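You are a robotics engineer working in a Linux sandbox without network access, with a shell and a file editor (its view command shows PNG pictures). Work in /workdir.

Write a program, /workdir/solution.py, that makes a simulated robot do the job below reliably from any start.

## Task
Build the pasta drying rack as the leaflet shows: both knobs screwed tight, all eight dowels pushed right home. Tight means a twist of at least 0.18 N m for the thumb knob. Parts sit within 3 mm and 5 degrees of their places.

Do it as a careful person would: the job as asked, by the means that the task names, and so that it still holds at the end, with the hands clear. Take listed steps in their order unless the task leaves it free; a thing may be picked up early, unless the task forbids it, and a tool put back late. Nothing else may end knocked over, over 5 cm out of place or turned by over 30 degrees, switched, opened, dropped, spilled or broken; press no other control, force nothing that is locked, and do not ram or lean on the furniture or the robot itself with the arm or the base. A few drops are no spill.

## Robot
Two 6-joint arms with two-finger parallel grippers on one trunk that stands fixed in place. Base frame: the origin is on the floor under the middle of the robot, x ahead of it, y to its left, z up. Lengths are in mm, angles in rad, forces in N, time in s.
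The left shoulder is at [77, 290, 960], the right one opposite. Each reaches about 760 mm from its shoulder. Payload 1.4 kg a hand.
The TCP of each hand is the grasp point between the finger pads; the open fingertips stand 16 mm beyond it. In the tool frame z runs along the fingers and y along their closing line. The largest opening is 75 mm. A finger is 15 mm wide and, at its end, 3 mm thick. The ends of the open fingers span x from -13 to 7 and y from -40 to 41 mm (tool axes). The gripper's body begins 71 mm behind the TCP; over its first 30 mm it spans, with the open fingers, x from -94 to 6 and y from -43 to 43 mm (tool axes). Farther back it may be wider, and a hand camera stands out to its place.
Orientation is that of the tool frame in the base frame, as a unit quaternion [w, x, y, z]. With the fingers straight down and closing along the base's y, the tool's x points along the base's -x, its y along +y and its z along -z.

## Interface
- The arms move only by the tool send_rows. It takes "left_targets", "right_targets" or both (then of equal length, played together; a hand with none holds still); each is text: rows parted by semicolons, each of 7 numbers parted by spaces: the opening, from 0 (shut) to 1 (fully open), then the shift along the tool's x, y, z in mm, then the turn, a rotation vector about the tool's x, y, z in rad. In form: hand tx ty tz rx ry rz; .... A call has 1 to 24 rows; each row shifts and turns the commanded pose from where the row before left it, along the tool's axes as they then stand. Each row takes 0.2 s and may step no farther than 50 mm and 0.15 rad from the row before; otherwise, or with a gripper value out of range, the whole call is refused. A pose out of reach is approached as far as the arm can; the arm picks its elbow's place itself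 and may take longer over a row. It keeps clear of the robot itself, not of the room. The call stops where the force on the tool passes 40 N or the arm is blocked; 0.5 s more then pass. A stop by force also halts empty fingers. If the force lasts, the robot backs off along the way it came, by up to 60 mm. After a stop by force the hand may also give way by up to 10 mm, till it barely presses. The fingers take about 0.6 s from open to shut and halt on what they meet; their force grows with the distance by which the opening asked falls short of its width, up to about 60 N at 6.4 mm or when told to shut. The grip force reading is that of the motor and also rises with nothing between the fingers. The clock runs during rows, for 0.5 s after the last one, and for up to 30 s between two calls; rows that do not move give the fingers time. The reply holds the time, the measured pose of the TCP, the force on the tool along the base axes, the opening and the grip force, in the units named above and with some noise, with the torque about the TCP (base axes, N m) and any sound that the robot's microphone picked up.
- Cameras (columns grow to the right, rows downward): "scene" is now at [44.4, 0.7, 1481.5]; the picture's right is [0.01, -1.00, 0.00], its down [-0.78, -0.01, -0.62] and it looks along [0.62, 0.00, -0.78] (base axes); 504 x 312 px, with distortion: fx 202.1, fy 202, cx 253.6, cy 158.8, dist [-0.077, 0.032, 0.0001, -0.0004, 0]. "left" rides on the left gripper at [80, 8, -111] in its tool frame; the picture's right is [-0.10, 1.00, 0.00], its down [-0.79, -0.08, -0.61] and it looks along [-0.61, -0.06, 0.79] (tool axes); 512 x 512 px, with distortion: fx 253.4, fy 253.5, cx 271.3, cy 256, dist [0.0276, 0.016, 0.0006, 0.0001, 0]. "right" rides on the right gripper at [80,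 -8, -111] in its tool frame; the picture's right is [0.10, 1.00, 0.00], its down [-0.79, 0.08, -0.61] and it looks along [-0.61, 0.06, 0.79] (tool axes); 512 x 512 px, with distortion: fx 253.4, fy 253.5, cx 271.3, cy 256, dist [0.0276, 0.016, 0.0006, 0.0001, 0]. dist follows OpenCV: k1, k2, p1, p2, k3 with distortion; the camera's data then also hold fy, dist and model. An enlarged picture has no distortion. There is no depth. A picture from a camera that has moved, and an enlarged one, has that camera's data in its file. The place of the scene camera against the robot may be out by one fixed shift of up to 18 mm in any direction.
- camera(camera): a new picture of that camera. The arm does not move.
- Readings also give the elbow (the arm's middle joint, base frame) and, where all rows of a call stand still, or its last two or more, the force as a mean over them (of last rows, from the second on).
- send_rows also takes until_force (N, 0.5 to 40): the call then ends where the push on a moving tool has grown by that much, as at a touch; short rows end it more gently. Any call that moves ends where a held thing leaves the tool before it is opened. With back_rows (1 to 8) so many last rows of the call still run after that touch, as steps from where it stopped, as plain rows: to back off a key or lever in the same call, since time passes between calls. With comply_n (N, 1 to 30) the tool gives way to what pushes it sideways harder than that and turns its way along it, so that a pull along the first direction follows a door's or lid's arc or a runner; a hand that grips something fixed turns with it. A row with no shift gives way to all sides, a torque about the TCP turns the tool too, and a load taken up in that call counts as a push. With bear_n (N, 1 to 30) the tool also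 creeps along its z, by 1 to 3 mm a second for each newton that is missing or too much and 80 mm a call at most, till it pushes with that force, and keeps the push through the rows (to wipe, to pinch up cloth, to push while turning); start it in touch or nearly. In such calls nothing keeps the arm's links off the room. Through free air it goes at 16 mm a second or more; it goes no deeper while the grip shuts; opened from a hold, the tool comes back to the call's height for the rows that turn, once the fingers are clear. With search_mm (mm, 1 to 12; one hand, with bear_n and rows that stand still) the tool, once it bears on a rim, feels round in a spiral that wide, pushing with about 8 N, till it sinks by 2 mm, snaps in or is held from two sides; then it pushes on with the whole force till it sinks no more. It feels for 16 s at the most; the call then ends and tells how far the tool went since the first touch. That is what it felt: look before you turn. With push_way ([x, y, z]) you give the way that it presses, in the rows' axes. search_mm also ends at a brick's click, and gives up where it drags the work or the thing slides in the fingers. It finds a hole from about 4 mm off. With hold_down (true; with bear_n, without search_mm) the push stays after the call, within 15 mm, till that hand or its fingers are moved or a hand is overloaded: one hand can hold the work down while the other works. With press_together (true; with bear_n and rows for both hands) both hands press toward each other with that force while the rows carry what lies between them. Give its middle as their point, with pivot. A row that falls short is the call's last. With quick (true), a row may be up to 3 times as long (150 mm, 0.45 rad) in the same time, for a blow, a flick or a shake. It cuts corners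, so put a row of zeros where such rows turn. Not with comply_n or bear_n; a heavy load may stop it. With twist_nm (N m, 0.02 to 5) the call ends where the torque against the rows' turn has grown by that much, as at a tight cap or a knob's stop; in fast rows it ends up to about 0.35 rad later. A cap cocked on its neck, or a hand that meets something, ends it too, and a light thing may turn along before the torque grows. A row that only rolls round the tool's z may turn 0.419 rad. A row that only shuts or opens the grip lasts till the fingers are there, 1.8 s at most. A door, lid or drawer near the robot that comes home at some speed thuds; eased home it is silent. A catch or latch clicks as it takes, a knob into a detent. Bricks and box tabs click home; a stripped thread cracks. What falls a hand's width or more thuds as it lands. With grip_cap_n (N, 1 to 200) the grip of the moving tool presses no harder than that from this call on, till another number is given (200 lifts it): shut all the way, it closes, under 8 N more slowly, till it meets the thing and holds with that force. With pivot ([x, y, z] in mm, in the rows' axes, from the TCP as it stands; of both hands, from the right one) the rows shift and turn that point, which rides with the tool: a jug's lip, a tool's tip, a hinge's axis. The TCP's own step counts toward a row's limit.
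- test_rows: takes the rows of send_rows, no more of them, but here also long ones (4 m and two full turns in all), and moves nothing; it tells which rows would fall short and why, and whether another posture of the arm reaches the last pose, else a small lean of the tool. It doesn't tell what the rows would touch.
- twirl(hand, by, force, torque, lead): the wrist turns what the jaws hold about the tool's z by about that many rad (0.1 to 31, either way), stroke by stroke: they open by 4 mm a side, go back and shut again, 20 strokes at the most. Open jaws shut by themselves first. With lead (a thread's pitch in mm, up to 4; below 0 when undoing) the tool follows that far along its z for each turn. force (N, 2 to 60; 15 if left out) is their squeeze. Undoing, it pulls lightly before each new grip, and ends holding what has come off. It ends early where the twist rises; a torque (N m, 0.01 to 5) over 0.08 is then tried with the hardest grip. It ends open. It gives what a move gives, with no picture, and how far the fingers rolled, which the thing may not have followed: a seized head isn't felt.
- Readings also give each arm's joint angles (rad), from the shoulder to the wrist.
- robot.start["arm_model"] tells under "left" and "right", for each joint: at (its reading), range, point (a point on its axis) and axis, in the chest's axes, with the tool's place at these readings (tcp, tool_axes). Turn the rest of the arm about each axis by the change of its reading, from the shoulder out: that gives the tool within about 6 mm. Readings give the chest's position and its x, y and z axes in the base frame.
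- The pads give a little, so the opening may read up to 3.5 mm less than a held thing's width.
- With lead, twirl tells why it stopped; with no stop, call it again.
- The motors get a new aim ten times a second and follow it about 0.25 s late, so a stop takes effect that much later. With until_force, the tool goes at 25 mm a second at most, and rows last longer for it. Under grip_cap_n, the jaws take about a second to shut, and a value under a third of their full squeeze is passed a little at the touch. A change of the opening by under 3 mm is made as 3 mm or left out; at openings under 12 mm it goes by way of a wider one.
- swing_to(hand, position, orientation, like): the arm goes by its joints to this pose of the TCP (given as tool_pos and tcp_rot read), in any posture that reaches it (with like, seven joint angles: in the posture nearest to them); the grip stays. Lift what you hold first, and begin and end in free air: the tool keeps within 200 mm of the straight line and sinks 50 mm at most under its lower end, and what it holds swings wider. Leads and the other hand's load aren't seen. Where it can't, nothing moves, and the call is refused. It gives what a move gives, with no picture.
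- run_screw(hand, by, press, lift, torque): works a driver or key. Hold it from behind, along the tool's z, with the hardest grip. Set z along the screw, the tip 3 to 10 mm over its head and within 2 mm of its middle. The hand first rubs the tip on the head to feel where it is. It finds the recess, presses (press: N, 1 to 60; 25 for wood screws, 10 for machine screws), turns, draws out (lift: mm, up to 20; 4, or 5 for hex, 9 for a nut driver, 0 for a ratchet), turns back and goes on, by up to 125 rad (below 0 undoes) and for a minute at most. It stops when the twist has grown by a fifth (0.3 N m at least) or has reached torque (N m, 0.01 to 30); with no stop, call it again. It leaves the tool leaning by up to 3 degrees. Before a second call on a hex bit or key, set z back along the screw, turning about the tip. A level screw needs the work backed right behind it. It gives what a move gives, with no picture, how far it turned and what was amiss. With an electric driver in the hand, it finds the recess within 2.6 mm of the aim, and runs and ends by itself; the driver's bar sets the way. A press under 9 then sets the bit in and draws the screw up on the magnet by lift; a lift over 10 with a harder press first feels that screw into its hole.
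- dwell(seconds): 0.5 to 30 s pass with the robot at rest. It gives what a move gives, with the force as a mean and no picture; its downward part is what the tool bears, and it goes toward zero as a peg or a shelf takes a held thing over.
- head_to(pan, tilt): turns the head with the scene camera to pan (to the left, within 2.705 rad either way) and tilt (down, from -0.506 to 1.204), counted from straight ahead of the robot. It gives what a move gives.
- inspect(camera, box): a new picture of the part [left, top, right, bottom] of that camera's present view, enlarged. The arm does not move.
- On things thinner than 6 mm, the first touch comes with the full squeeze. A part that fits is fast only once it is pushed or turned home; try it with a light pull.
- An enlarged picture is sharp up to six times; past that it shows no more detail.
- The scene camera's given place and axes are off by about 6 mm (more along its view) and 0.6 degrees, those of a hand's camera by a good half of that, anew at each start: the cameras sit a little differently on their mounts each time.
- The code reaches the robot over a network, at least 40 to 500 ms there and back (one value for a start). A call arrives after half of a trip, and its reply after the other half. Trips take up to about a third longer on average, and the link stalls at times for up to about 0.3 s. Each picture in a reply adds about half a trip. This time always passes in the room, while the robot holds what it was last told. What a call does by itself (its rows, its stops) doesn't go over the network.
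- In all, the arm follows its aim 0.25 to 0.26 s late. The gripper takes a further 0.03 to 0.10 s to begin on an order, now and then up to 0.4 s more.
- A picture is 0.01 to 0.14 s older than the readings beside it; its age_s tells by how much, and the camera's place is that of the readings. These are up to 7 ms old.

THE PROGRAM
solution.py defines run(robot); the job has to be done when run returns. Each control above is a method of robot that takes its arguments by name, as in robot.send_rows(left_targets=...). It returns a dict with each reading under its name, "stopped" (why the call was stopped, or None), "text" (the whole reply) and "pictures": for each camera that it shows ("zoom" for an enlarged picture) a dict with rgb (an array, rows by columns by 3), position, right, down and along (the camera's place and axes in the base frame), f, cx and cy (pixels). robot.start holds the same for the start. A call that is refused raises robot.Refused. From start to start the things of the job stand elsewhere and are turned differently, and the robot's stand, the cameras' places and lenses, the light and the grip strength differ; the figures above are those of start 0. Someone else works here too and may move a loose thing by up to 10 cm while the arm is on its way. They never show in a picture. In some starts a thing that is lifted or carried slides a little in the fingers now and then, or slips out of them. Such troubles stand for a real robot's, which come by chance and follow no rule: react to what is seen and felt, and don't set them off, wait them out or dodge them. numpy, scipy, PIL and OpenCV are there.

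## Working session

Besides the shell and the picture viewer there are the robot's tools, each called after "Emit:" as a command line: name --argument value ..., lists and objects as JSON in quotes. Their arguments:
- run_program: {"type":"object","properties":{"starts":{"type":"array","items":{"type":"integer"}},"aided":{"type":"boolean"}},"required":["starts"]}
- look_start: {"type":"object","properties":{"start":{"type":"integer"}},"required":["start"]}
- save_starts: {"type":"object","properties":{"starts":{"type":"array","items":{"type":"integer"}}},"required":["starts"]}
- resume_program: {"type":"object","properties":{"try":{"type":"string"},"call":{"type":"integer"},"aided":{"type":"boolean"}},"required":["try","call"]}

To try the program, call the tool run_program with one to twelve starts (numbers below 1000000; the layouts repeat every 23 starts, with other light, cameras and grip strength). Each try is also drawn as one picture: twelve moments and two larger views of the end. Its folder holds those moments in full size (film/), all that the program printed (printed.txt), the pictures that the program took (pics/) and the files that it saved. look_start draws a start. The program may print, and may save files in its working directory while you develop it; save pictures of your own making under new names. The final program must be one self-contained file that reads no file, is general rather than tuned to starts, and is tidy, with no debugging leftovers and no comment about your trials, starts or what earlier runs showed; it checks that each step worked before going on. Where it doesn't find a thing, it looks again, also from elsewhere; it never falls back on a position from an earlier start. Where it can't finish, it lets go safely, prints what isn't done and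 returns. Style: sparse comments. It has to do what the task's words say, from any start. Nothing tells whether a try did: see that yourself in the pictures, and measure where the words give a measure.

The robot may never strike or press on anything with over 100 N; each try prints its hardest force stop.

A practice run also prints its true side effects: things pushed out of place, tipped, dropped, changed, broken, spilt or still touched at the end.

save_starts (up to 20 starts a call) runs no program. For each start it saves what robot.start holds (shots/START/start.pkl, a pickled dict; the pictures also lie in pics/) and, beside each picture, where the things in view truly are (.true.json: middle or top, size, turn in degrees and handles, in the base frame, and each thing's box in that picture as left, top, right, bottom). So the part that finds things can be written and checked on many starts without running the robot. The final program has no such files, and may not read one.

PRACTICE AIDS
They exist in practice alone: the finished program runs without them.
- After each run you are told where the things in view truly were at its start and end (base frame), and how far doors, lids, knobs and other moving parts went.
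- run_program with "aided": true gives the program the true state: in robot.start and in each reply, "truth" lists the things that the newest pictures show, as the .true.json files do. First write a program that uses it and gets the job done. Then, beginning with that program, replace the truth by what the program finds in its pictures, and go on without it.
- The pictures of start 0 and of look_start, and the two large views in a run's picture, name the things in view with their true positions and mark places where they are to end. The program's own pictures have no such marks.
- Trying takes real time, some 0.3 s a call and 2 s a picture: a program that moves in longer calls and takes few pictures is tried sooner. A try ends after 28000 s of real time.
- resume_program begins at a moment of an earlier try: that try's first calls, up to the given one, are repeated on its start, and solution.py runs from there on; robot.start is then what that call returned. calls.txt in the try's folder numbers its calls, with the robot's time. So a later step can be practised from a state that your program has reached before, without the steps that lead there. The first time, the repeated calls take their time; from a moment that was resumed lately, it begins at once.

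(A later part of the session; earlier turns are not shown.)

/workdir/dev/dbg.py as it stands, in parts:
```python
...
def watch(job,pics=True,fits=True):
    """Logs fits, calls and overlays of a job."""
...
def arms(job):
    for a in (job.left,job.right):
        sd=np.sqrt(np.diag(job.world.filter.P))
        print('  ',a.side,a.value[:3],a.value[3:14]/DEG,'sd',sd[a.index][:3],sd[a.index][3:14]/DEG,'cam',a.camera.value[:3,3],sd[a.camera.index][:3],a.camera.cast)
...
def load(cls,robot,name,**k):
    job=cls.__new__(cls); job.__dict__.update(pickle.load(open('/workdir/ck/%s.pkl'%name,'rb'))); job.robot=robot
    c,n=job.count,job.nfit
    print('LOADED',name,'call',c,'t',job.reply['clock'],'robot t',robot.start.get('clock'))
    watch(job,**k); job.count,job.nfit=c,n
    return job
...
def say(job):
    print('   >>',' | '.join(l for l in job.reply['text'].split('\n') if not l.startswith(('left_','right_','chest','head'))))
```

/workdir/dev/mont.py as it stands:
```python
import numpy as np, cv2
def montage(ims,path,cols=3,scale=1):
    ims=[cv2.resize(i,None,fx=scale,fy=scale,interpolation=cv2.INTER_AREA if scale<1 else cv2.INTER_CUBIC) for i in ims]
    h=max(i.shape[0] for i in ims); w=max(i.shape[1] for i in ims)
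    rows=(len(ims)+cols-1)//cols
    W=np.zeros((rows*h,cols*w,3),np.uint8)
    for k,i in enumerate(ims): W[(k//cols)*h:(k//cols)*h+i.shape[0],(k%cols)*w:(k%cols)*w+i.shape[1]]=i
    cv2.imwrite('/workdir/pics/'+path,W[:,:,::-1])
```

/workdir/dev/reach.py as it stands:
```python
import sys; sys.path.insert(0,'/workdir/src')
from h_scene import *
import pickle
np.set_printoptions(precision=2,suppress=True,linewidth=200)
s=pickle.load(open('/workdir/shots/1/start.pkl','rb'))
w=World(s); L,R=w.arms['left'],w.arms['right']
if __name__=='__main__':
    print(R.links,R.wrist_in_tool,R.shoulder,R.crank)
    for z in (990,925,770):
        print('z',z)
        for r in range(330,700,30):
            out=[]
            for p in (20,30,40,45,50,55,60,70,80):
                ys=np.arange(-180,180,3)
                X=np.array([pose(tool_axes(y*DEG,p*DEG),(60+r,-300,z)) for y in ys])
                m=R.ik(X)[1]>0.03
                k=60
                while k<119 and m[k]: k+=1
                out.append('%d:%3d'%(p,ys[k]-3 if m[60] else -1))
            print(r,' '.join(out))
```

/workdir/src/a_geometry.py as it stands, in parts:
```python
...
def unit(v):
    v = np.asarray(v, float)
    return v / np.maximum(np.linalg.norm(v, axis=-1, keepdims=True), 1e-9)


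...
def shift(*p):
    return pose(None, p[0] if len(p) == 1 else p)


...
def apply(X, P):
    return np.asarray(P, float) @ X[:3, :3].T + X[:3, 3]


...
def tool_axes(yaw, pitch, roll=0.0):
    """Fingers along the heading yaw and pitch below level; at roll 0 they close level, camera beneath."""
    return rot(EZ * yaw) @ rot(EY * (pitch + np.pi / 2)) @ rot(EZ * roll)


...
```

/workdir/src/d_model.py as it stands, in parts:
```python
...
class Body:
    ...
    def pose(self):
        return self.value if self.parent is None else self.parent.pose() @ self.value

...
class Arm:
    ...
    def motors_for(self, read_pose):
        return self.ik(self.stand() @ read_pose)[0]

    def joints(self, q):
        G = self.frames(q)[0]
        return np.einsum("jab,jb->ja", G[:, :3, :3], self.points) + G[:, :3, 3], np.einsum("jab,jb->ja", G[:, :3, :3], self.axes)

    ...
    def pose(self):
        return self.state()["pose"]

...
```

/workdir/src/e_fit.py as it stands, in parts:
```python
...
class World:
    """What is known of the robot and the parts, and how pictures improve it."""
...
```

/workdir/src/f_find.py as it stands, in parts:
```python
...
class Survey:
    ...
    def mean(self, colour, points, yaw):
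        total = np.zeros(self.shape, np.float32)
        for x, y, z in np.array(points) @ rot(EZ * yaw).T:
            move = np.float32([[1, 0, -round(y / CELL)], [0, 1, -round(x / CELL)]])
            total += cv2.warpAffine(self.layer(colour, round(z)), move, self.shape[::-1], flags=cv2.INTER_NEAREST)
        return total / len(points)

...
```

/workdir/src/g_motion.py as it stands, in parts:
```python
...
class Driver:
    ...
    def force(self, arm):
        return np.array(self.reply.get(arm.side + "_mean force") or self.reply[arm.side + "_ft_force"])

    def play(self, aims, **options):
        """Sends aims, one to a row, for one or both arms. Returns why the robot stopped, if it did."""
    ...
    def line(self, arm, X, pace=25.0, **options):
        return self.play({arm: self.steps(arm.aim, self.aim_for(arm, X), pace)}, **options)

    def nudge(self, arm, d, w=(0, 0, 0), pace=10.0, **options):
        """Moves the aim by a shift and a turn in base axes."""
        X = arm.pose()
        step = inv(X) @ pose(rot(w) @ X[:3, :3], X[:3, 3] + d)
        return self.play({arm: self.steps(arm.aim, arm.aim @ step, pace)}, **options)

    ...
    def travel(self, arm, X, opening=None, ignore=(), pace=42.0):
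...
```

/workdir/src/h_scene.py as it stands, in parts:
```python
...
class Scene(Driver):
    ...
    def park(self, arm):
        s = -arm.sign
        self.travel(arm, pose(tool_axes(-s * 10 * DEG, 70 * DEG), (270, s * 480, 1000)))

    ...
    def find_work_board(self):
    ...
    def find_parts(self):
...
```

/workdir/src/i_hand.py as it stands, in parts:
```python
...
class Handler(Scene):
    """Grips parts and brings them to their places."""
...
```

```bash
cd /workdir/dev; cat > plot.py <<'EOF'
import cv2, numpy as np
COL=[(200,0,0),(0,140,0),(0,0,220),(200,120,0),(140,0,160),(0,150,150),(90,90,90),(0,0,0)]
def panel(series,title='',size=(520,300),line=True,equal=False):
    im=np.full((size[1],size[0],3),255,np.uint8)
    xs=np.concatenate([np.asarray(s[0],float) for s in series]); ys=np.concatenate([np.asarray(s[1],float) for s in series])
    x0,x1,y0,y1=xs.min(),xs.max()+1e-9,ys.min(),ys.max()+1e-9
    T=lambda x,y:(int(45+(x-x0)/(x1-x0)*(size[0]-55)),int(size[1]-22-(y-y0)/(y1-y0)*(size[1]-42)))
    def ticks(a,b):
        s=10**np.floor(np.log10((b-a)/4)); s*=[m for m in (1,2,5,10) if (b-a)/(s*m)<=8][0]
        return np.arange(np.ceil(a/s),np.floor(b/s)+1)*s
    for x in ticks(x0,x1): cv2.line(im,T(x,y0),T(x,y1),(225,)*3); cv2.putText(im,'%g'%round(x,6),(T(x,y0)[0]-10,size[1]-6),0,.35,(0,0,0),1,cv2.LINE_AA)
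    for y in ticks(y0,y1): cv2.line(im,T(x0,y),T(x1,y),(225,)*3); cv2.putText(im,'%g'%round(y,6),(2,T(x0,y)[1]+4),0,.35,(0,0,0),1,cv2.LINE_AA)
    for k,s in enumerate(series):
        p=[T(x,y) for x,y in zip(*s[:2])]
        for a in p: cv2.circle(im,a,2,COL[k%8],-1)
        if line:
            for a,b in zip(p,p[1:]): cv2.line(im,a,b,COL[k%8],1,cv2.LINE_AA)
    cv2.putText(im,title,(50,13),0,.45,(0,0,0),1,cv2.LINE_AA)
    return im
def figure(panels,n=3,name='/workdir/pics/m.png'):
    while len(panels)%n: panels.append(np.full_like(panels[0],255))
    cv2.imwrite(name,np.vstack([np.hstack(panels[i:i+n]) for i in range(0,len(panels),n)])[:,:,::-1])
EOF
cat > fr1.py <<'EOF'
from reach import *
from plot import *
import glob
log,start=pickle.load(open(glob.glob('/workdir/runs/%03d_*/log.pkl'%int(sys.argv[1]))[0],'rb'))
w=World(start); a=w.arms['right']
L=[l for l in log if l['tag'] in('start','ramp','wait','ramp2','ramp3')]
qa=np.array([l['qa'] for l in L])/DEG; q=np.array([l['q'] for l in L])/DEG; qr=np.array([l['qr'] for l in L])/DEG
print((qr-q).mean(0),(qr-q).std(0))
n=np.arange(len(L))
figure([panel([(n,qa[:,j]-qa[0,j]),(n,q[:,j]-qa[0,j]),(n,qr[:,j]-qa[0,j])],'J%d'%(j+1),(640,330)) for j in range(6)],2)
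for l in log:
    if l['tag'] in ('press',):
        P,A=a.joints(l['q']); p=a.fk(l['q'])[:3,3]
        tau=np.array([A[j]@(np.cross(p-P[j],l['F'])/1000+l['M']) for j in range(6)])
        print(l['tag'],'lag',(l['qa']-l['qr'])/DEG,'tau',tau)
EOF
python3 fr1.py 15
```

```text
[ 0.    0.05 -0.06  0.01 -0.02 -0.02] [0.04 0.05 0.07 0.09 0.08 0.06]
press lag [-0.35  0.01  0.06 -0.29 -0.29  0.05] tau [ 0.19 -0.29  0.08  0.12 -0.05 -0.01]
press lag [-0.34  0.11  0.3  -0.26 -0.23  0.06] tau [ 0.14 -0.67  0.14  0.21 -0.09  0.04]
press lag [-0.32  0.11  0.36 -0.41 -0.2   0.07] tau [ 0.32 -0.69 -0.53 -0.17 -0.16  0.12]
press lag [-0.31  0.22  0.47 -0.54 -0.22  0.09] tau [ 0.05 -1.46 -1.27 -0.49 -0.05  0.07]
press lag [-0.18  1.13  0.34 -1.04 -0.07  0.19] tau [-0.   -2.25  0.49  0.53  0.01 -0.11]
press lag [-0.12  2.3   0.41 -2.28 -0.1   0.02] tau [ 0.62 -4.01 -1.15 -0.18 -0.23  0.07]
press lag [-0.15  3.52  0.32 -3.29 -0.    0.07] tau [-0.29 -5.14 -0.38  0.34  0.15  0.01]
press lag [-0.3   4.72  0.19 -4.21 -0.07  0.08] tau [ 0.31 -6.56  0.56  0.95 -0.14 -0.01]
press lag [-0.1   5.9   0.05 -5.14 -0.    0.15] tau [-0.19 -8.08 -0.06  0.74  0.05 -0.02]
press lag [0. 0. 0. 0. 0. 0.] tau [ 0.36 -1.97 -0.31 -0.01 -0.18  0.11]
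press lag [-0.02  1.34 -0.01 -1.17  0.11  0.08] tau [-0.22 -2.89 -0.27  0.1   0.05 -0.04]
press lag [-0.16  2.41  0.27 -2.64  0.09  0.07] tau [ 0.   -4.21 -0.12  0.31 -0.02 -0.02]
press lag [-0.12  3.62  0.16 -3.63  0.06  0.  ] tau [-0.13 -6.28 -0.88  0.12  0.03 -0.03]
press lag [ 0.02  4.78  0.21 -4.83  0.14  0.11] tau [ 0.12 -7.24  0.27  0.75 -0.1   0.05]
```

View /workdir/pics/m.png

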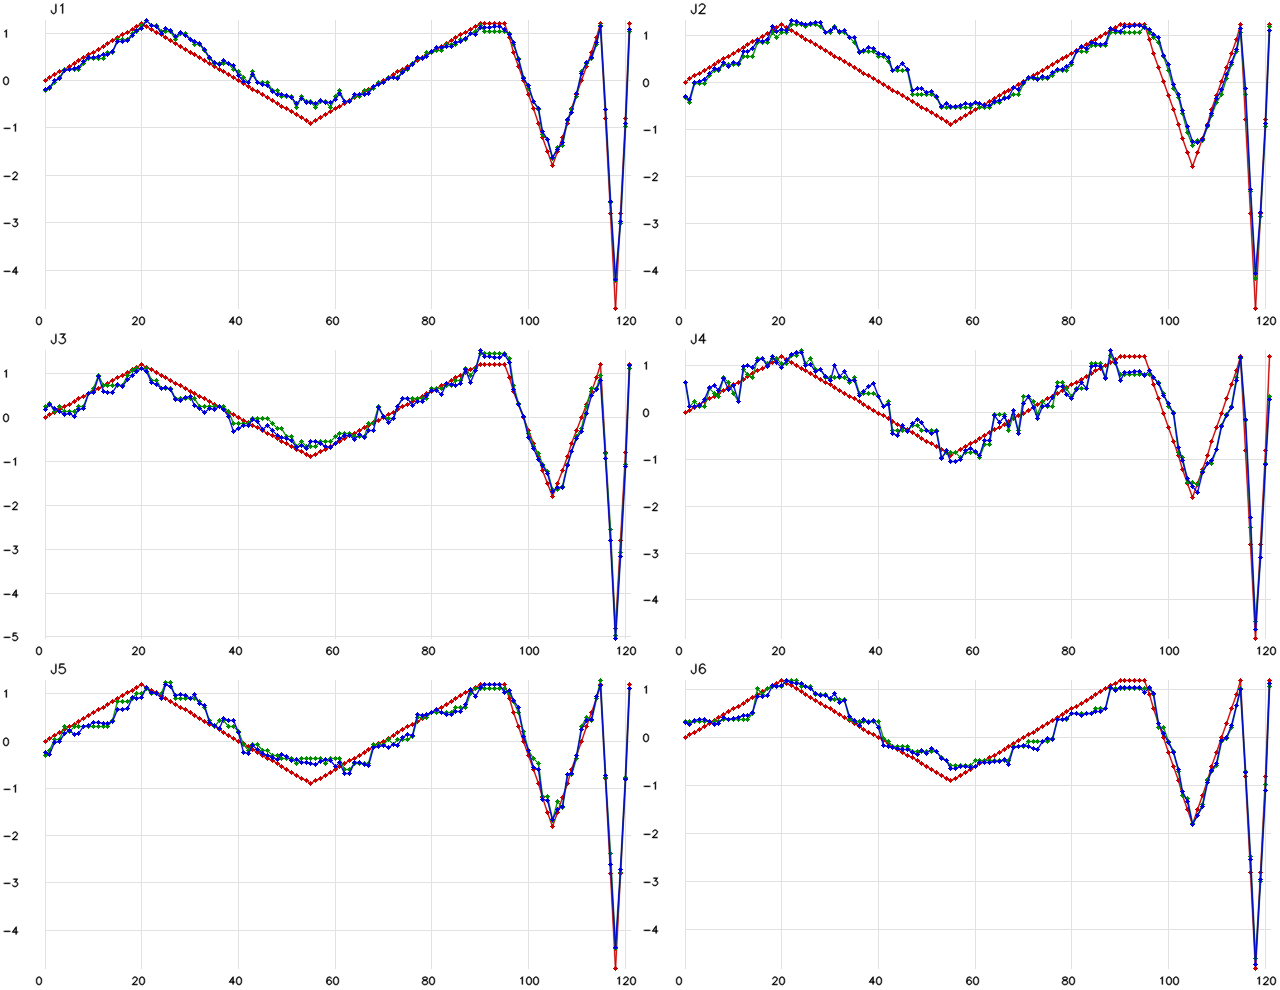

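```bash
cd /workdir/dev; cat > fr2.py <<'EOF'
from reach import *
from plot import *
import glob
log,start=pickle.load(open(glob.glob('/workdir/runs/%03d_*/log.pkl'%int(sys.argv[1]))[0],'rb'))
w=World(start); a=w.arms['right']
L=[l for l in log if l['tag'] in('start','ramp','wait','ramp2')]
E=np.array([np.r_[gap(a.fk(l['qa']),a.fk(l['qr']))] for l in L]); E[:,3:]/=DEG
n=np.arange(len(L))
tau=[]
for l in L:
    P,A=a.joints(l['q']); p=a.fk(l['q'])[:3,3]
    tau.append([A[j]@(np.cross(p-P[j],l['F1'])/1000+l['M']) for j in range(6)])
tau=np.array(tau); lag=np.array([l['qa']-l['qr'] for l in L])
K=np.array([80,80,80,10,10,10])
figure([panel([(n,E[:,j]) for j in range(3)],'pos',(640,250)),panel([(n,E[:,j]) for j in range(3,6)],'rot',(640,250))]+[panel([(n,lag[:,j]/DEG),(n,-tau[:,j]/K[j]/DEG)],'J%d'%(j+1),(640,250)) for j in range(6)],2)
print(np.diff([l['t'] for l in L])[:30])
EOF
python3 fr2.py 15
```

```text
[1.1 1.1 1.1 1.  1.1 1.1 1.1 1.1 1.  1.1 1.1 1.1 1.1 1.1 1.1 1.  1.1 1.1 1.1 1.1 1.  1.2 1.1 1.1 1.1 1.1 1.3 1.1 1.  1.1]
```

View /workdir/pics/m.png

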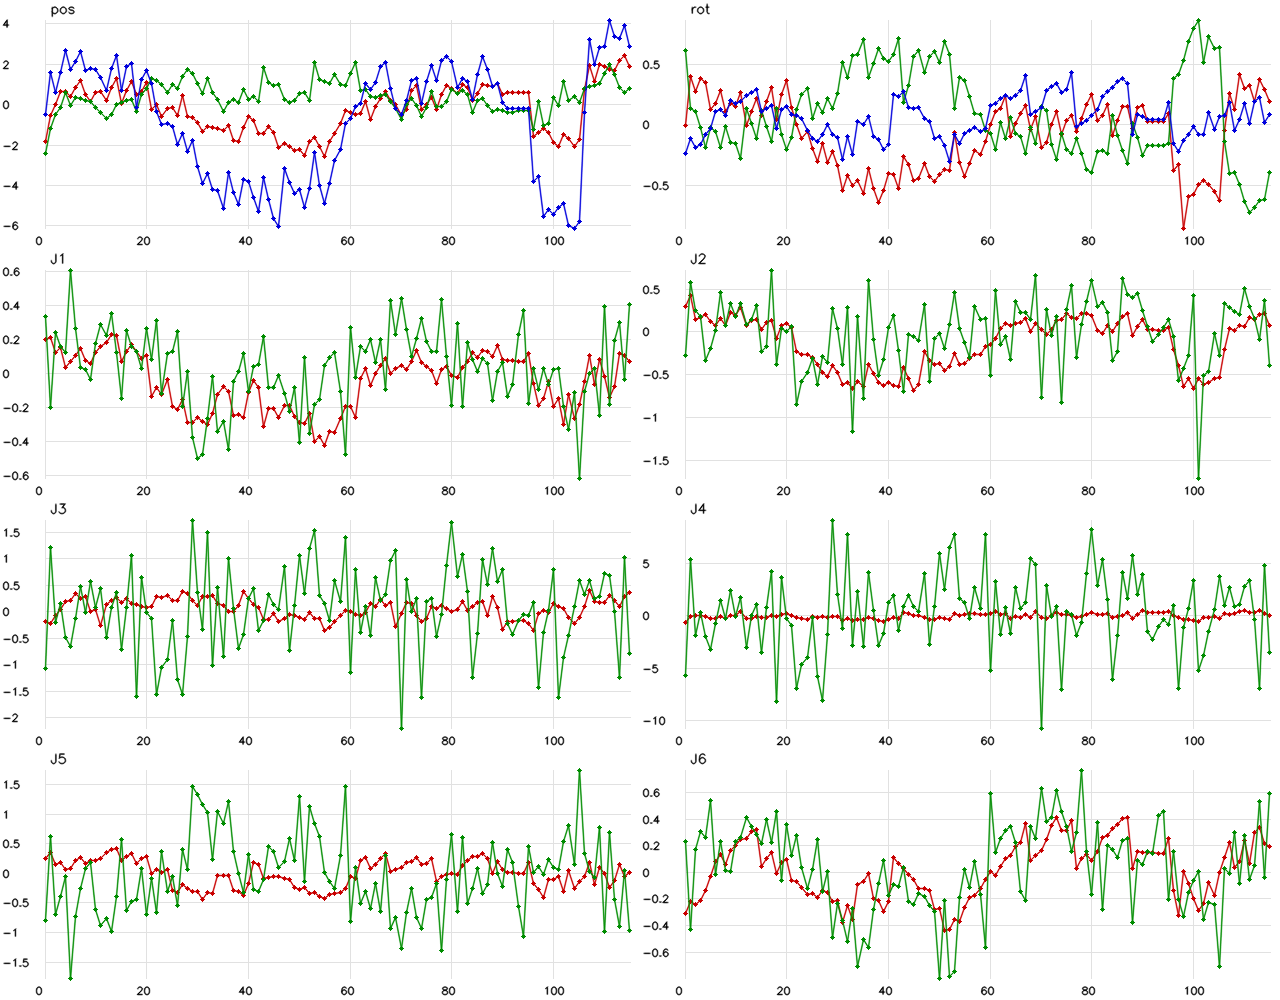

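```bash
cat > /workdir/solution.py <<'EOF'
import sys; sys.path.insert(0,'/workdir/dev')
from dbg import *
def run(robot):
    j=Handler(robot); watch(j,pics=False,fits=False)
    j.park(j.left); j.park(j.right)
    j.find_work_board(); j.find_parts()
    a=j.right
    log=[]
    def rec(tag):
        r=j.reply
        log.append(dict(tag=tag,q=a.q.copy(),qr=a.motors_for(a.read_pose),qa=a.motors_for(a.aim),F=j.force(a),F1=np.array(r['right_ft_force']),M=np.array(r['right_moment']),t=r['clock'],X=a.read_pose,aim=a.aim))
    j.travel(a,pose(tool_axes(25*DEG,45*DEG),(430,-20,930)))
    for tag,d,w,n,o in (('zero',0,0,1,{}),('t.001',.001,0,1,{}),('t.05',.05,0,1,{}),('t.5',.5,0,1,{}),('t.5x5',.1,0,5,{}),('r',0,.001,1,{}),('uf',.5,0,1,dict(until_force=30)),('quick',.5,0,1,dict(quick=True))):
        for k in range(14):
            s=1 if k%2 else -1
            j.play({a:[a.aim@pose(rot(EZ*w*s*(i+1)),(0,d*s*(i+1),0)) for i in range(n)]},**o); rec(tag)
        E=np.array([np.r_[l['X'][:3,3],l['q']/DEG] for l in log[-13:]]); F=np.array([l['F1'] for l in log[-13:]])
        print(tag,'sd',E.std(0),'F',F.mean(0),F.std(0))
    for tag,d,n in (('down1',1,1),('down3',3,1),('down3x3',1,3),('down8',8,1)):
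        j.nudge(a,(0,0,60)); j.nudge(a,(0,0,-10))
        for k in range(int(50/d/n)  if d*n>1 else 20):
            j.play({a:[shift(0,0,-d*(i+1))@a.aim for i in range(n)]}); rec(tag)
            print(tag,gap(a.aim,a.read_pose)[0],gap(a.aim,a.read_pose)[1]/DEG,(log[-1]['qa']-log[-1]['qr'])/DEG,j.force(a))
    pickle.dump((log,{k:v for k,v in robot.start.items() if k!='truth'}),open('log.pkl','wb'))
EOF
```

```text
(no output)
```

Emit:
run_program --starts '[7]' --aided true

```text
start 7: the program ran to its end; ended at 233 s after 186 calls; force stops 0; side effects: none; picture: runs/016_start7/film.png
truly, at the start (base frame, mm): pasta rack foot middle [460.0, 38.0, 762.0], turned -90.0 degrees; pasta rack post middle [541.0, -91.0, 864.0], turned -90.0 degrees; pasta rack post middle [541.0, -171.0, 864.0], turned -90.0 degrees; pasta rack beam middle [459.0, 193.0, 767.0], turned -90.0 degrees; drying dowel middle [323.0, 337.0, 766.0], turned -180.0 degrees; drying dowel middle [363.0, 338.0, 766.0], turned -180.0 degrees; drying dowel middle [403.0, 338.0, 766.0], turned -180.0 degrees; drying dowel middle [443.0, 338.0, 766.0], turned -180.0 degrees; drying dowel middle [327.0, -263.0, 766.0], turned -180.0 degrees; drying dowel middle [367.0, -262.0, 766.0], turned -180.0 degrees; drying dowel middle [407.0, -262.0, 766.0], turned -180.0 degrees; drying dowel middle [447.0, -262.0, 766.0], turned -180.0 degrees; thumb knob middle [445.0, -124.0, 760.0], turned 164.0 degrees; thumb knob middle [303.0, -111.0, 760.0], turned -24.0 degrees; blue work board middle [440.0, 38.0, 754.0], turned -90.0 degrees
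truly, at the end (base frame, mm): pasta rack foot middle [460.0, 38.0, 762.0], turned -90.0 degrees; pasta rack post middle [541.0, -91.0, 864.0], turned -90.0 degrees; pasta rack post middle [541.0, -171.0, 864.0], turned -90.0 degrees; pasta rack beam middle [459.0, 193.0, 767.0], turned -90.0 degrees; drying dowel middle [323.0, 337.0, 766.0], turned -180.0 degrees; drying dowel middle [363.0, 338.0, 766.0], turned -180.0 degrees; drying dowel middle [403.0, 338.0, 766.0], turned -180.0 degrees; drying dowel middle [443.0, 338.0, 766.0], turned -180.0 degrees; drying dowel middle [327.0, -263.0, 766.0], turned -180.0 degrees; drying dowel middle [367.0, -262.0, 766.0], turned -180.0 degrees; drying dowel middle [407.0, -262.0, 766.0], turned -180.0 degrees; drying dowel middle [447.0, -262.0, 766.0], turned -180.0 degrees; thumb knob middle [445.0, -124.0, 760.0], turned 164.0 degrees; thumb knob middle [303.0, -111.0, 760.0], turned -24.0 degrees; blue work board middle [440.0, 38.0, 754.0], turned -90.0 degrees; pasta rack leaflet middle [753.0, 162.0, 873.0], turned -97.0 degrees
 0.21  0.05] [3.6 3.2 2.6]
down3 [-0.94 -1.13  3.55] [0.11 0.05 0.13] [ 0.12  0.49  0.2  -0.64  0.25  0.09] [-4.7 -4.5 -2.1]
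down3 [-0.14  0.07  4.25] [0.11 0.05 0.13] [ 0.05  0.23  0.69 -0.87  0.21  0.05] [1.  0.1 0.8]
down3 [-0.34  1.27  3.75] [0.17 0.06 0.27] [-0.05  0.12  0.7  -0.75  0.28  0.04] [3.5 2.4 1.5]
down3x3 [ 0.08 -0.07 -0.55] [-0.21  0.35  0.15] [ 0.07 -0.3   0.46 -0.54  0.19  0.12] [-2.4 -1.6 -1.1]
down3x3 [-0.22 -0.57  0.55] [-0.21  0.35  0.15] [ 0.1  -0.16  0.54 -0.75  0.22  0.14] [0.9 2.  1.4]
down3x3 [ 0.48 -0.87  1.25] [-0.07  0.38  0.09] [ 0.24 -0.18  0.7  -0.83  0.37  0.11] [5.5 4.9 2.9]
down3x3 [0.28 0.13 1.95] [-0.04  0.27  0.08] [ 0.08 -0.21  0.84 -0.87  0.22  0.02] [1.1 0.6 0.3]
down3x3 [0.18 0.23 2.15] [-0.05  0.12  0.2 ] [ 0.05 -0.1   0.68 -0.68  0.19  0.15] [0.5 0.2 1.4]
down3x3 [-0.52 -0.57  0.45] [-0.11  0.37  0.19] [ 0.12 -0.06  0.38 -0.65  0.32  0.12] [1.9 1.5 2.3]
down3x3 [-0.82 -0.07  2.95] [-0.09  0.26  0.18] [ 0.01  0.04  0.77 -1.06  0.21  0.07] [1.3 0.4 1.4]
down3x3 [-0.32 -0.17  2.75] [-0.01  0.13  0.09] [ 0.04  0.07  0.6  -0.77  0.14  0.04] [1.  0.4 0.7]
down3x3 [-0.32  0.53  3.55] [0.11 0.05 0.13] [-0.02  0.11  0.67 -0.74  0.16 -0.01] [-1.4 -1.4 -0.1]
down3x3 [-0.12  0.93  4.85] [0.11 0.05 0.13] [-0.05  0.06  1.03 -1.06  0.14 -0.03] [ 0.6 -0.4  2.6]
down3x3 [-0.12  0.63  4.25] [0.11 0.05 0.13] [-0.01  0.1   0.85 -0.91  0.17 -0.  ] [ 0.3 -0.8  1.3]
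down3x3 [-0.82 -0.67  3.85] [0.11 0.05 0.13] [ 0.07  0.39  0.39 -0.73  0.22  0.06] [1.8 0.1 0.5]
down3x3 [-0.72 -0.27  4.85] [ 0.14 -0.06  0.12] [ 0.01  0.42  0.53 -0.81  0.14  0.05] [0.1 1.  2.5]
down3x3 [-0.12  0.73  4.25] [ 0.14 -0.06  0.12] [-0.04  0.17  0.7  -0.74  0.1   0.  ] [-0.5 -0.9  0.9]
down3x3 [0.18 1.13 3.95] [ 0.14 -0.06  0.12] [-0.06  0.07  0.76 -0.7   0.09 -0.01] [-0.7  0.8  0.9]
down3x3 [ 0.58 -0.57  4.25] [0.16 0.06 0.02] [ 0.19  0.2   0.71 -0.85  0.26  0.04] [3.5 4.2 3.2]
down8 [-1.07 -2.18  0.25] [-0.24  0.49  0.14] [ 0.23  0.1   0.22 -0.83  0.34  0.18] [-1.9 -2.6 -1.7]
down8 [-1.07 -1.38  1.75] [-0.19  0.24  0.14] [ 0.09  0.19  0.33 -0.8   0.17  0.16] [0.2 1.1 1.1]
down8 [-0.67 -1.08  3.75] [-0.01  0.13  0.09] [ 0.11  0.28  0.58 -0.94  0.19  0.1 ] [ 0.9 -0.6  1.9]
down8 [-0.57 -0.48  4.35] [0.11 0.05 0.13] [ 0.07  0.32  0.59 -0.86  0.23  0.06] [1.1 0.  3.7]
down8 [-0.07  0.32  3.85] [-0.05  0.12  0.2 ] [ 0.01  0.03  0.91 -1.05  0.17  0.13] [0.8 1.4 1.4]
down8 [-0.77 -0.08  4.25] [0.07 0.04 0.23] [ 0.02  0.34  0.55 -0.85  0.23  0.12] [ 0.6 -0.3  2. ]
```

```bash
cd /workdir; cat runs/016_start7/printed.txt | cut -c1-200
```

```text
zero sd [0.06 0.07 0.09 0.   0.   0.   0.   0.   0.  ] F [-0.28 -0.77  0.81] [0.44 0.58 0.53]
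t.001 sd [0.05 0.04 0.08 0.   0.   0.   0.   0.   0.05] F [-0.29 -0.59  0.39] [0.62 0.54 0.44]
t.05 sd [0.37 0.48 0.24 0.07 0.06 0.08 0.   0.07 0.03] F [-1.48 -1.45 -0.26] [1.11 0.76 0.34]
t.5 sd [0.08 0.13 0.04 0.04 0.   0.   0.   0.   0.  ] F [ 0.17 -0.36 -0.08] [0.67 0.85 0.53]
t.5x5 sd [0.27 0.4  0.16 0.05 0.   0.04 0.   0.   0.  ] F [-0.04 -0.12  0.09] [1.31 1.02 0.6 ]
r sd [0.25 0.32 0.12 0.08 0.   0.   0.03 0.   0.05] F [-0.25 -0.22 -0.29] [1.04 0.82 0.51]
uf sd [0.21 0.26 0.08 0.05 0.   0.06 0.   0.   0.03] F [ 0.19 -0.08 -0.01] [1.09 0.61 0.5 ]
quick sd [0.17 0.21 0.17 0.04 0.   0.   0.   0.   0.  ] F [-0.09  0.06  0.28] [0.51 0.63 0.79]
down1 [-1.07 -0.38  2.25] [-0.05  0.12  0.2 ] [-0.    0.23  0.3  -0.63  0.16  0.12] [ 0.5 -1.5  1. ]
down1 [-1.07 -0.68  2.55] [0.05 0.14 0.24] [ 0.08  0.32  0.24 -0.61  0.31  0.14] [0.7 0.1 1. ]
down1 [-1.07 -1.08  2.65] [0.05 0.14 0.24] [ 0.13  0.38  0.18 -0.61  0.35  0.17] [ 0.7 -0.3  0.9]
down1 [-1.17 -0.78  2.45] [-0.05  0.12  0.2 ] [ 0.03  0.32  0.24 -0.66  0.19  0.14] [-3.1 -2.2 -0.3]
down1 [-0.57 -0.28  2.35] [0.11 0.05 0.13] [ 0.05  0.25  0.22 -0.43  0.21  0.05] [0.3 0.1 1.8]
down1 [-0.27 -0.08  1.95] [-0.09  0.26  0.18] [ 0.06 -0.03  0.63 -0.84  0.25  0.11] [-3.2 -3.5 -1.1]
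down1 [-0.37 -0.28  2.25] [0.07 0.04 0.23] [ 0.08  0.22  0.24 -0.41  0.27  0.17] [1.4 2.4 2.4]
down1 [0.03 0.32 3.25] [0.17 0.06 0.27] [ 0.09  0.14  0.55 -0.6   0.38  0.14] [-0.1 -0.7 -0.3]
down1 [-0.87 -0.68  1.75] [-0.05  0.12  0.2 ] [ 0.05  0.24  0.17 -0.51  0.2   0.16] [0.9 0.5 1.9]
down1 [-0.47 -0.38  2.55] [0.05 0.14 0.24] [ 0.1   0.2   0.39 -0.64  0.33  0.16] [-0.7 -0.5  0. ]
down1 [-0.47 -0.28  2.75] [0.07 0.04 0.23] [ 0.07  0.26  0.31 -0.52  0.27  0.16] [-0.6  0.1  1. ]
down1 [-0.57  0.42  2.65] [0.17 0.06 0.27] [ 0.02  0.21  0.33 -0.46  0.33  0.09] [0.3 0.  1.6]
down1 [-0.47  0.22  2.95] [ 0.14 -0.06  0.12] [-0.02  0.26  0.29 -0.42  0.12  0.02] [1.1 1.  1. ]
down1 [0.23 0.22 2.95] [ 0.14 -0.06  0.12] [ 0.05  0.15  0.43 -0.43  0.17  0.07] [1.8 2.  2.6]
down1 [ 0.33 -0.48  2.65] [ 0.18 -0.05  0.01] [ 0.13  0.22  0.26 -0.33  0.18  0.03] [3.  2.7 1.8]
down1 [0.03 0.02 2.45] [0.11 0.05 0.13] [ 0.07  0.14  0.39 -0.48  0.23  0.06] [0.8 1.  3.3]
down1 [-0.27  0.32  3.65] [0.11 0.05 0.13] [ 0.01  0.19  0.59 -0.75  0.18  0.02] [0.5 0.6 0.6]
down1 [-1.07 -0.68  2.05] [-0.05  0.12  0.2 ] [ 0.03  0.3   0.17 -0.57  0.18  0.14] [0.4 0.9 1.3]
down1 [-0.77 -0.98  2.55] [-0.02  0.17  0.07] [ 0.09  0.29  0.32 -0.74  0.18  0.05] [-0.5  0.   0.8]
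down1 [-0.97 -0.08  3.15] [0.11 0.05 0.13] [-0.01  0.35  0.29 -0.6   0.17  0.  ] [0.6 0.  0.8]
down3 [ 0.26  0.17 -1.15] [-0.21  0.35  0.15] [ 0.06 -0.36  0.4  -0.42  0.19  0.11] [-2.4 -2.4 -0.9]
down3 [0.56 0.37 0.45] [-0.09  0.26  0.18] [ 0.09 -0.32  0.63 -0.55  0.26  0.13] [1.6 0.1 0.8]
down3 [0.46 0.27 0.75] [-0.11  0.37  0.19] [ 0.11 -0.35  0.8  -0.78  0.32  0.12] [2.1 1.3 1. ]
down3 [-0.34  0.07  0.55] [-0.11  0.37  0.19] [ 0.06 -0.18  0.55 -0.71  0.28  0.08] [1.  1.8 1.9]
down3 [0.86 0.47 3.05] [0.11 0.05 0.13] [ 0.1  -0.12  0.83 -0.66  0.24  0.08] [ 1.  -0.1  1.9]
down3 [0.66 0.37 2.95] [0.09 0.15 0.14] [ 0.12 -0.13  0.88 -0.79  0.3   0.06] [0.9 0.  0.8]
down3 [ 0.26 -0.03  2.45] [-0.02  0.17  0.07] [ 0.08 -0.08  0.74 -0.8   0.17  0.04] [0.2 0.9 1.6]
down3 [-0.04 -0.23  2.15] [-0.02  0.17  0.07] [ 0.07 -0.    0.58 -0.72  0.17  0.04] [0.4 0.3 2.5]
down3 [-0.34 -0.33  1.45] [-0.02  0.17  0.07] [ 0.06  0.05  0.36 -0.55  0.16  0.03] [0.6 1.1 1.8]
down3 [-0.54  0.27  2.85] [0.05 0.14 0.24] [ 0.02  0.11  0.57 -0.74  0.27  0.1 ] [1.6 1.5 1.4]
down3 [-0.54  0.37  4.15] [0.11 0.05 0.13] [-0.02  0.21  0.69 -0.86  0.16 -0.01] [0.1 0.4 1.8]
down3 [-0.84  0.07  4.65] [0.11 0.05 0.13] [-0.01  0.32  0.66 -0.95  0.16 -0.  ] [-0.4  0.7  0.8]
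down3 [-0.94 -0.63  4.05] [0.11 0.05 0.13] [ 0.06  0.43  0.39 -0.78  0.21  0.05] [3.6 3.2 2.6]
down3 [-0.94 -1.13  3.55] [0.11 0.05 0.13] [ 0.12  0.49  0.2  -0.64  0.25  0.09] [-4.7 -4.5 -2.1]
down3 [-0.14  0.07  4.25] [0.11 0.05 0.13] [ 0.05  0.23  0.69 -0.87  0.21  0.05] [1.  0.1 0.8]
down3 [-0.34  1.27  3.75] [0.17 0.06 0.27] [-0.05  0.12  0.7  -0.75  0.28  0.04] [3.5 2.4 1.5]
down3x3 [ 0.08 -0.07 -0.55] [-0.21  0.35  0.15] [ 0.07 -0.3   0.46 -0.54  0.19  0.12] [-2.4 -1.6 -1.1]
down3x3 [-0.22 -0.57  0.55] [-0.21  0.35  0.15] [ 0.1  -0.16  0.54 -0.75  0.22  0.14] [0.9 2.  1.4]
down3x3 [ 0.48 -0.87  1.25] [-0.07  0.38  0.09] [ 0.24 -0.18  0.7  -0.83  0.37  0.11] [5.5 4.9 2.9]
down3x3 [0.28 0.13 1.95] [-0.04  0.27  0.08] [ 0.08 -0.21  0.84 -0.87  0.22  0.02] [1.1 0.6 0.3]
down3x3 [0.18 0.23 2.15] [-0.05  0.12  0.2 ] [ 0.05 -0.1   0.68 -0.68  0.19  0.15] [0.5 0.2 1.4]
down3x3 [-0.52 -0.57  0.45] [-0.11  0.37  0.19] [ 0.12 -0.06  0.38 -0.65  0.32  0.12] [1.9 1.5 2.3]
down3x3 [-0.82 -0.07  2.95] [-0.09  0.26  0.18] [ 0.01  0.04  0.77 -1.06  0.21  0.07] [1.3 0.4 1.4]
down3x3 [-0.32 -0.17  2.75] [-0.01  0.13  0.09] [ 0.04  0.07  0.6  -0.77  0.14  0.04] [1.  0.4 0.7]
down3x3 [-0.32  0.53  3.55] [0.11 0.05 0.13] [-0.02  0.11  0.67 -0.74  0.16 -0.01] [-1.4 -1.4 -0.1]
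down3x3 [-0.12  0.93  4.85] [0.11 0.05 0.13] [-0.05  0.06  1.03 -1.06  0.14 -0.03] [ 0.6 -0.4  2.6]
down3x3 [-0.12  0.63  4.25] [0.11 0.05 0.13] [-0.01  0.1   0.85 -0.91  0.17 -0.  ] [ 0.3 -0.8  1.3]
down3x3 [-0.82 -0.67  3.85] [0.11 0.05 0.13] [ 0.07  0.39  0.39 -0.73  0.22  0.06] [1.8 0.1 0.5]
down3x3 [-0.72 -0.27  4.85] [ 0.14 -0.06  0.12] [ 0.01  0.42  0.53 -0.81  0.14  0.05] [0.1 1.  2.5]
down3x3 [-0.12  0.73  4.25] [ 0.14 -0.06  0.12] [-0.04  0.17  0.7  -0.74  0.1   0.  ] [-0.5 -0.9  0.9]
down3x3 [0.18 1.13 3.95] [ 0.14 -0.06  0.12] [-0.06  0.07  0.76 -0.7   0.09 -0.01] [-0.7  0.8  0.9]
down3x3 [ 0.58 -0.57  4.25] [0.16 0.06 0.02] [ 0.19  0.2   0.71 -0.85  0.26  0.04] [3.5 4.2 3.2]
down8 [-1.07 -2.18  0.25] [-0.24  0.49  0.14] [ 0.23  0.1   0.22 -0.83  0.34  0.18] [-1.9 -2.6 -1.7]
down8 [-1.07 -1.38  1.75] [-0.19  0.24  0.14] [ 0.09  0.19  0.33 -0.8   0.17  0.16] [0.2 1.1 1.1]
down8 [-0.67 -1.08  3.75] [-0.01  0.13  0.09] [ 0.11  0.28  0.58 -0.94  0.19  0.1 ] [ 0.9 -0.6  1.9]
down8 [-0.57 -0.48  4.35] [0.11 0.05 0.13] [ 0.07  0.32  0.59 -0.86  0.23  0.06] [1.1 0.  3.7]
down8 [-0.07  0.32  3.85] [-0.05  0.12  0.2 ] [ 0.01  0.03  0.91 -1.05  0.17  0.13] [0.8 1.4 1.4]
down8 [-0.77 -0.08  4.25] [0.07 0.04 0.23] [ 0.02  0.34  0.55 -0.85  0.23  0.12] [ 0.6 -0.3  2. ]
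```

```bash
cd /workdir; cat >> dev/dbg.py <<'EOF'
def tofile():
    sys.stdout=open('log.txt','w',buffering=1)
EOF
cat > /workdir/solution.py <<'EOF'
import sys; sys.path.insert(0,'/workdir/dev')
from dbg import *
def run(robot):
    tofile()
    j=Handler(robot); watch(j,pics=False,fits=False)
    j.park(j.left); j.park(j.right)
    a=j.right; rng=np.random.default_rng(0)
    for yaw,p in ((25,(430,-20,930)),(35,(540,20,930))):
      X0=pose(tool_axes(yaw*DEG,45*DEG),p)
      j.travel(a,X0)
      tip=X0[:3,:3].T@[0,0,-165.]
      for mode in ('plain','kick','again','dither'):
        res=[]
        for trial in range(6):
            X=shift(*rng.uniform(-15,15,2),0)@X0; goal=apply(X,tip)
            j.line(a,shift(0,0,15)@X); j.line(a,X,8)
            errs=[]; last=np.zeros(3)
            for k in range(8):
                e=goal-apply(a.pose(),tip); errs.append(np.linalg.norm(e[:2]))
                if errs[-1]<0.5: break
                e[2]=np.clip(e[2],-1,1)*(abs(e[2])>1)
                if mode=='plain': j.play({a:[shift(e)@a.aim]})
                if mode=='kick':
                    u=np.r_[unit(e[:2]),0]; A=shift(e)@a.aim
                    j.play({a:[shift(u*1.2)@A,shift(u*1.2)@A,A]})
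                if mode=='again':
                    A=shift(e*(1 if k else 0))@a.aim
                    j.play({a:[shift(3,-4,8)@A,shift(3,-4,8)@A,shift(1,-1.5,3)@A,A]})
                if mode=='dither':
                    A=shift(e*.9)@a.aim
                    j.play({a:[shift(r*np.cos(t),r*np.sin(t),0)@A for r,t in zip(np.linspace(3,0,9),np.arange(9)*2.2)]})
            j.play({a:[shift(0,0,-2)@a.aim,shift(0,0,-4)@a.aim,shift(0,0,-6)@a.aim]})
            e=goal-apply(a.pose(),tip)
            print(mode,np.array(errs),'then',e)
EOF
```

```text
(no output)
```

Emit:
run_program --starts '[7]' --aided true

```text
start 7: the program ran to its end; ended at 687 s after 426 calls; force stops 0; side effects: none; picture: runs/017_start7/film.png
truly, at the start (base frame, mm): pasta rack foot middle [460.0, 38.0, 762.0], turned -90.0 degrees; pasta rack post middle [541.0, -91.0, 864.0], turned -90.0 degrees; pasta rack post middle [541.0, -171.0, 864.0], turned -90.0 degrees; pasta rack beam middle [459.0, 193.0, 767.0], turned -90.0 degrees; drying dowel middle [323.0, 337.0, 766.0], turned -180.0 degrees; drying dowel middle [363.0, 338.0, 766.0], turned -180.0 degrees; drying dowel middle [403.0, 338.0, 766.0], turned -180.0 degrees; drying dowel middle [443.0, 338.0, 766.0], turned -180.0 degrees; drying dowel middle [327.0, -263.0, 766.0], turned -180.0 degrees; drying dowel middle [367.0, -262.0, 766.0], turned -180.0 degrees; drying dowel middle [407.0, -262.0, 766.0], turned -180.0 degrees; drying dowel middle [447.0, -262.0, 766.0], turned -180.0 degrees; thumb knob middle [445.0, -124.0, 760.0], turned 164.0 degrees; thumb knob middle [303.0, -111.0, 760.0], turned -24.0 degrees; blue work board middle [440.0, 38.0, 754.0], turned -90.0 degrees
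truly, at the end (base frame, mm): pasta rack foot middle [460.0, 38.0, 762.0], turned -90.0 degrees; pasta rack post middle [541.0, -91.0, 864.0], turned -90.0 degrees; pasta rack post middle [541.0, -171.0, 864.0], turned -90.0 degrees; pasta rack beam middle [459.0, 193.0, 767.0], turned -90.0 degrees; drying dowel middle [323.0, 337.0, 766.0], turned -180.0 degrees; drying dowel middle [363.0, 338.0, 766.0], turned -180.0 degrees; drying dowel middle [403.0, 338.0, 766.0], turned -180.0 degrees; drying dowel middle [443.0, 338.0, 766.0], turned -180.0 degrees; drying dowel middle [327.0, -263.0, 766.0], turned -180.0 degrees; drying dowel middle [367.0, -262.0, 766.0], turned -180.0 degrees; drying dowel middle [407.0, -262.0, 766.0], turned -180.0 degrees; drying dowel middle [447.0, -262.0, 766.0], turned -180.0 degrees; thumb knob middle [445.0, -124.0, 760.0], turned 164.0 degrees; thumb knob middle [303.0, -111.0, 760.0], turned -24.0 degrees; blue work board middle [440.0, 38.0, 754.0], turned -90.0 degrees; pasta rack leaflet middle [753.0, 162.0, 873.0], turned -97.0 degrees
```

```bash
cd /workdir; cat runs/017_start7/log.txt | cut -c1-200
```

```text
plain [0.92 0.58 0.62 1.37 0.84 2.59 1.88 1.52] then [-0.2  -0.64  3.2 ]
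plain [1.77 1.68 0.4 ] then [-1.02 -0.86  3.92]
plain [1.21 0.83 1.   0.8  0.81 0.87 0.53 0.7 ] then [-2.42 -0.6   3.09]
plain [1.37 1.11 0.79 0.89 0.41] then [-0.32 -0.52  5.08]
plain [1.82 1.55 1.68 2.01 2.16 2.29 1.65 0.79] then [-1.26 -1.72  2.13]
plain [1.53 0.94 1.23 1.38 0.71 2.38 1.95 1.44] then [-0.58  0.08  2.81]
kick [0.99 1.71 0.43] then [-2.52 -1.37  3.44]
kick [3.12 3.85 1.91 1.29 3.02 3.7  1.59 0.36] then [-1.51 -1.28  1.92]
kick [1.46 2.97 3.16 3.73 4.12 3.03 2.16 0.96] then [-0.48 -0.7   2.62]
kick [1.47 2.78 0.8  2.06 1.6  1.1  0.35] then [-1.74 -1.54  1.76]
kick [1.93 2.78 0.7  0.7  0.63 0.45] then [-0.58  0.18  2.53]
kick [1.38 1.95 0.34] then [-2.14 -1.53  3.8 ]
again [2.2  3.83 1.07 2.76 1.49 1.54 0.97 1.66] then [1.83 1.76 6.09]
again [1.28 2.17 0.22] then [-1.02 -0.31  3.34]
again [3.96 2.11 1.75 1.37 0.34] then [ 0.3  -0.65  3.58]
again [2.1  4.22 3.03 2.41 1.17 0.58 0.81 0.43] then [-0.14 -0.44  5.04]
again [1.69 2.95 0.42] then [ 1.06 -0.8   2.96]
again [3.22 1.4  0.43] then [-0.28 -0.5   3.08]
dither [2.17 1.34 1.08 0.48] then [-0.81 -1.22  2.59]
dither [2.36 1.41 0.57 1.46 1.08 0.3 ] then [-1.37 -0.26  1.31]
dither [4.65 4.01 2.93 1.76 1.1  0.84 0.82 1.11] then [0.8  0.5  3.39]
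dither [3.96 1.13 1.69 0.53 0.29] then [0.57 0.42 3.59]
dither [4.35 2.79 3.16 1.71 0.6  0.14] then [-0.32 -0.69  3.76]
dither [4.09 1.98 2.63 1.95 2.13 0.63 1.97 1.46] then [-1.06  0.43  2.87]
plain [4.23 0.83 1.13 0.89 0.81 0.24] then [-0.29 -0.91  5.43]
plain [5.34 4.92 1.81 2.12 0.35] then [-0.3   0.16  6.63]
plain [5.2  3.07 0.03] then [-3.36 -1.43  3.56]
plain [4.17 1.57 1.2  1.24 1.09 0.82 1.32 0.48] then [0.47 0.15 2.53]
plain [6.76 4.96 1.53 1.75 1.64 0.9  1.9  0.32] then [-1.2  -1.56 -0.14]
plain [5.17 2.41 0.23] then [-2.38 -1.85  2.91]
kick [7.03 6.13 8.32 8.69 7.1  6.92 6.54 7.63] then [-5.69 -5.06  3.07]
kick [5.1  3.14 5.11 6.68 8.28 8.83 7.17 5.31] then [-4.27 -2.92  0.91]
kick [7.21 5.81 8.14 7.99 6.37 5.99 4.86 6.04] then [-4.87 -3.4   2.13]
kick [6.53 5.42 8.16 8.71 7.82 6.47 6.4  6.49] then [-2.89 -3.12  3.24]
kick [5.56 3.73 5.42 5.68 7.22 5.9  6.96 8.43] then [-4.2  -2.28  0.99]
kick [6.81 5.54 6.95 6.08 6.58 7.64 8.46 8.73] then [-3.86 -3.62  2.71]
again [5.28 4.74 1.69 1.06 1.52 2.84 2.23 4.44] then [3.1  1.53 7.03]
again [5.2  7.87 3.55 1.97 1.16 1.38 0.91 1.12] then [-1.26 -1.46  2.38]
again [6.84 7.64 3.66 2.97 2.84 3.57 3.84 4.36] then [1.27 1.34 7.54]
again [8.91 7.29 1.31 1.24 1.6  1.19 2.59 1.77] then [3.15 0.12 8.72]
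again [6.01 6.38 1.62 1.33 0.68 0.6  0.98 1.12] then [1.3  1.14 6.17]
again [6.99 8.1  2.35 0.29] then [-2.01 -2.19  2.2 ]
dither [8.38 0.87 0.6  0.74 0.31] then [-2.03 -1.96  1.45]
dither [9.77 1.82 0.55 0.55 1.41 1.9  1.62 0.38] then [-1.03 -0.85  3.3 ]
dither [8.2  0.85 0.7  0.36] then [0.52 0.9  5.49]
dither [9.65 0.99 0.83 1.05 0.22] then [-0.36 -0.47  4.29]
dither [7.66 3.58 2.35 2.66 1.89 1.6  0.72 1.04] then [ 0.03 -0.89  3.7 ]
dither [12.57  2.51  3.02  1.95  2.45  2.46  3.01  2.74] then [-3.05 -2.7   1.14]
```

```bash
cat > /workdir/solution.py <<'EOF'
import sys; sys.path.insert(0,'/workdir/dev')
from dbg import *
def run(robot):
    tofile()
    j=Handler(robot); watch(j,pics=False,fits=False)
    j.park(j.left); j.park(j.right)
    a=j.right; rng=np.random.default_rng(0); log=[]
    def rec(tag):
        r=j.reply
        log.append(dict(tag=tag,q=a.q.copy(),qr=a.motors_for(a.read_pose),qa=a.motors_for(a.aim),F=j.force(a),F1=np.array(r['right_ft_force']),M=np.array(r['right_moment']),t=r['clock'],X=a.read_pose,aim=a.aim))
    for yaw,p in ((35,(540,20,930)),):
      X0=pose(tool_axes(yaw*DEG,45*DEG),p)
      j.travel(a,X0)
      tip=X0[:3,:3].T@[0,0,-165.]
      for gain,step,rows in ((0,1.5,1),(0,1.5,4),(.5,1.5,1),(.5,1.5,4)):
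        for trial in range(3):
            X=X0; goal=apply(X,tip)
            j.line(a,shift(0,0,45)@X); j.line(a,shift(0,0,30)@X,4)
            errs=[]
            for k in range(18):
                e=goal-apply(a.pose(),tip); errs.append(rot(EZ*-33*DEG)@e); rec((gain,step,rows,trial))
                d=np.r_[e[:2]*gain,-step]
                j.play({a:[shift(d*(i+1)/rows)@a.aim for i in range(rows)]})
            errs=np.array(errs)
            print(gain,step,rows,'r',errs[:,0].round(1),'\n          t',errs[:,1].round(1))
      for trial in range(3):
        j.line(a,shift(0,0,75)@X); j.line(a,shift(0,0,60)@X,4)
        for k in range(4):
            e=goal-apply(a.pose(),tip); print('bear',rot(EZ*-33*DEG)@e,j.reply['clock'])
            j.play({a:[a.aim]*2},bear_n=3,push_way=list(a.pose()[:3,:3].T@-EZ)); 
        say(j)
    pickle.dump((log,{k:v for k,v in robot.start.items() if k!='truth'}),open('log.pkl','wb'))
EOF
```

```text
(no output)
```

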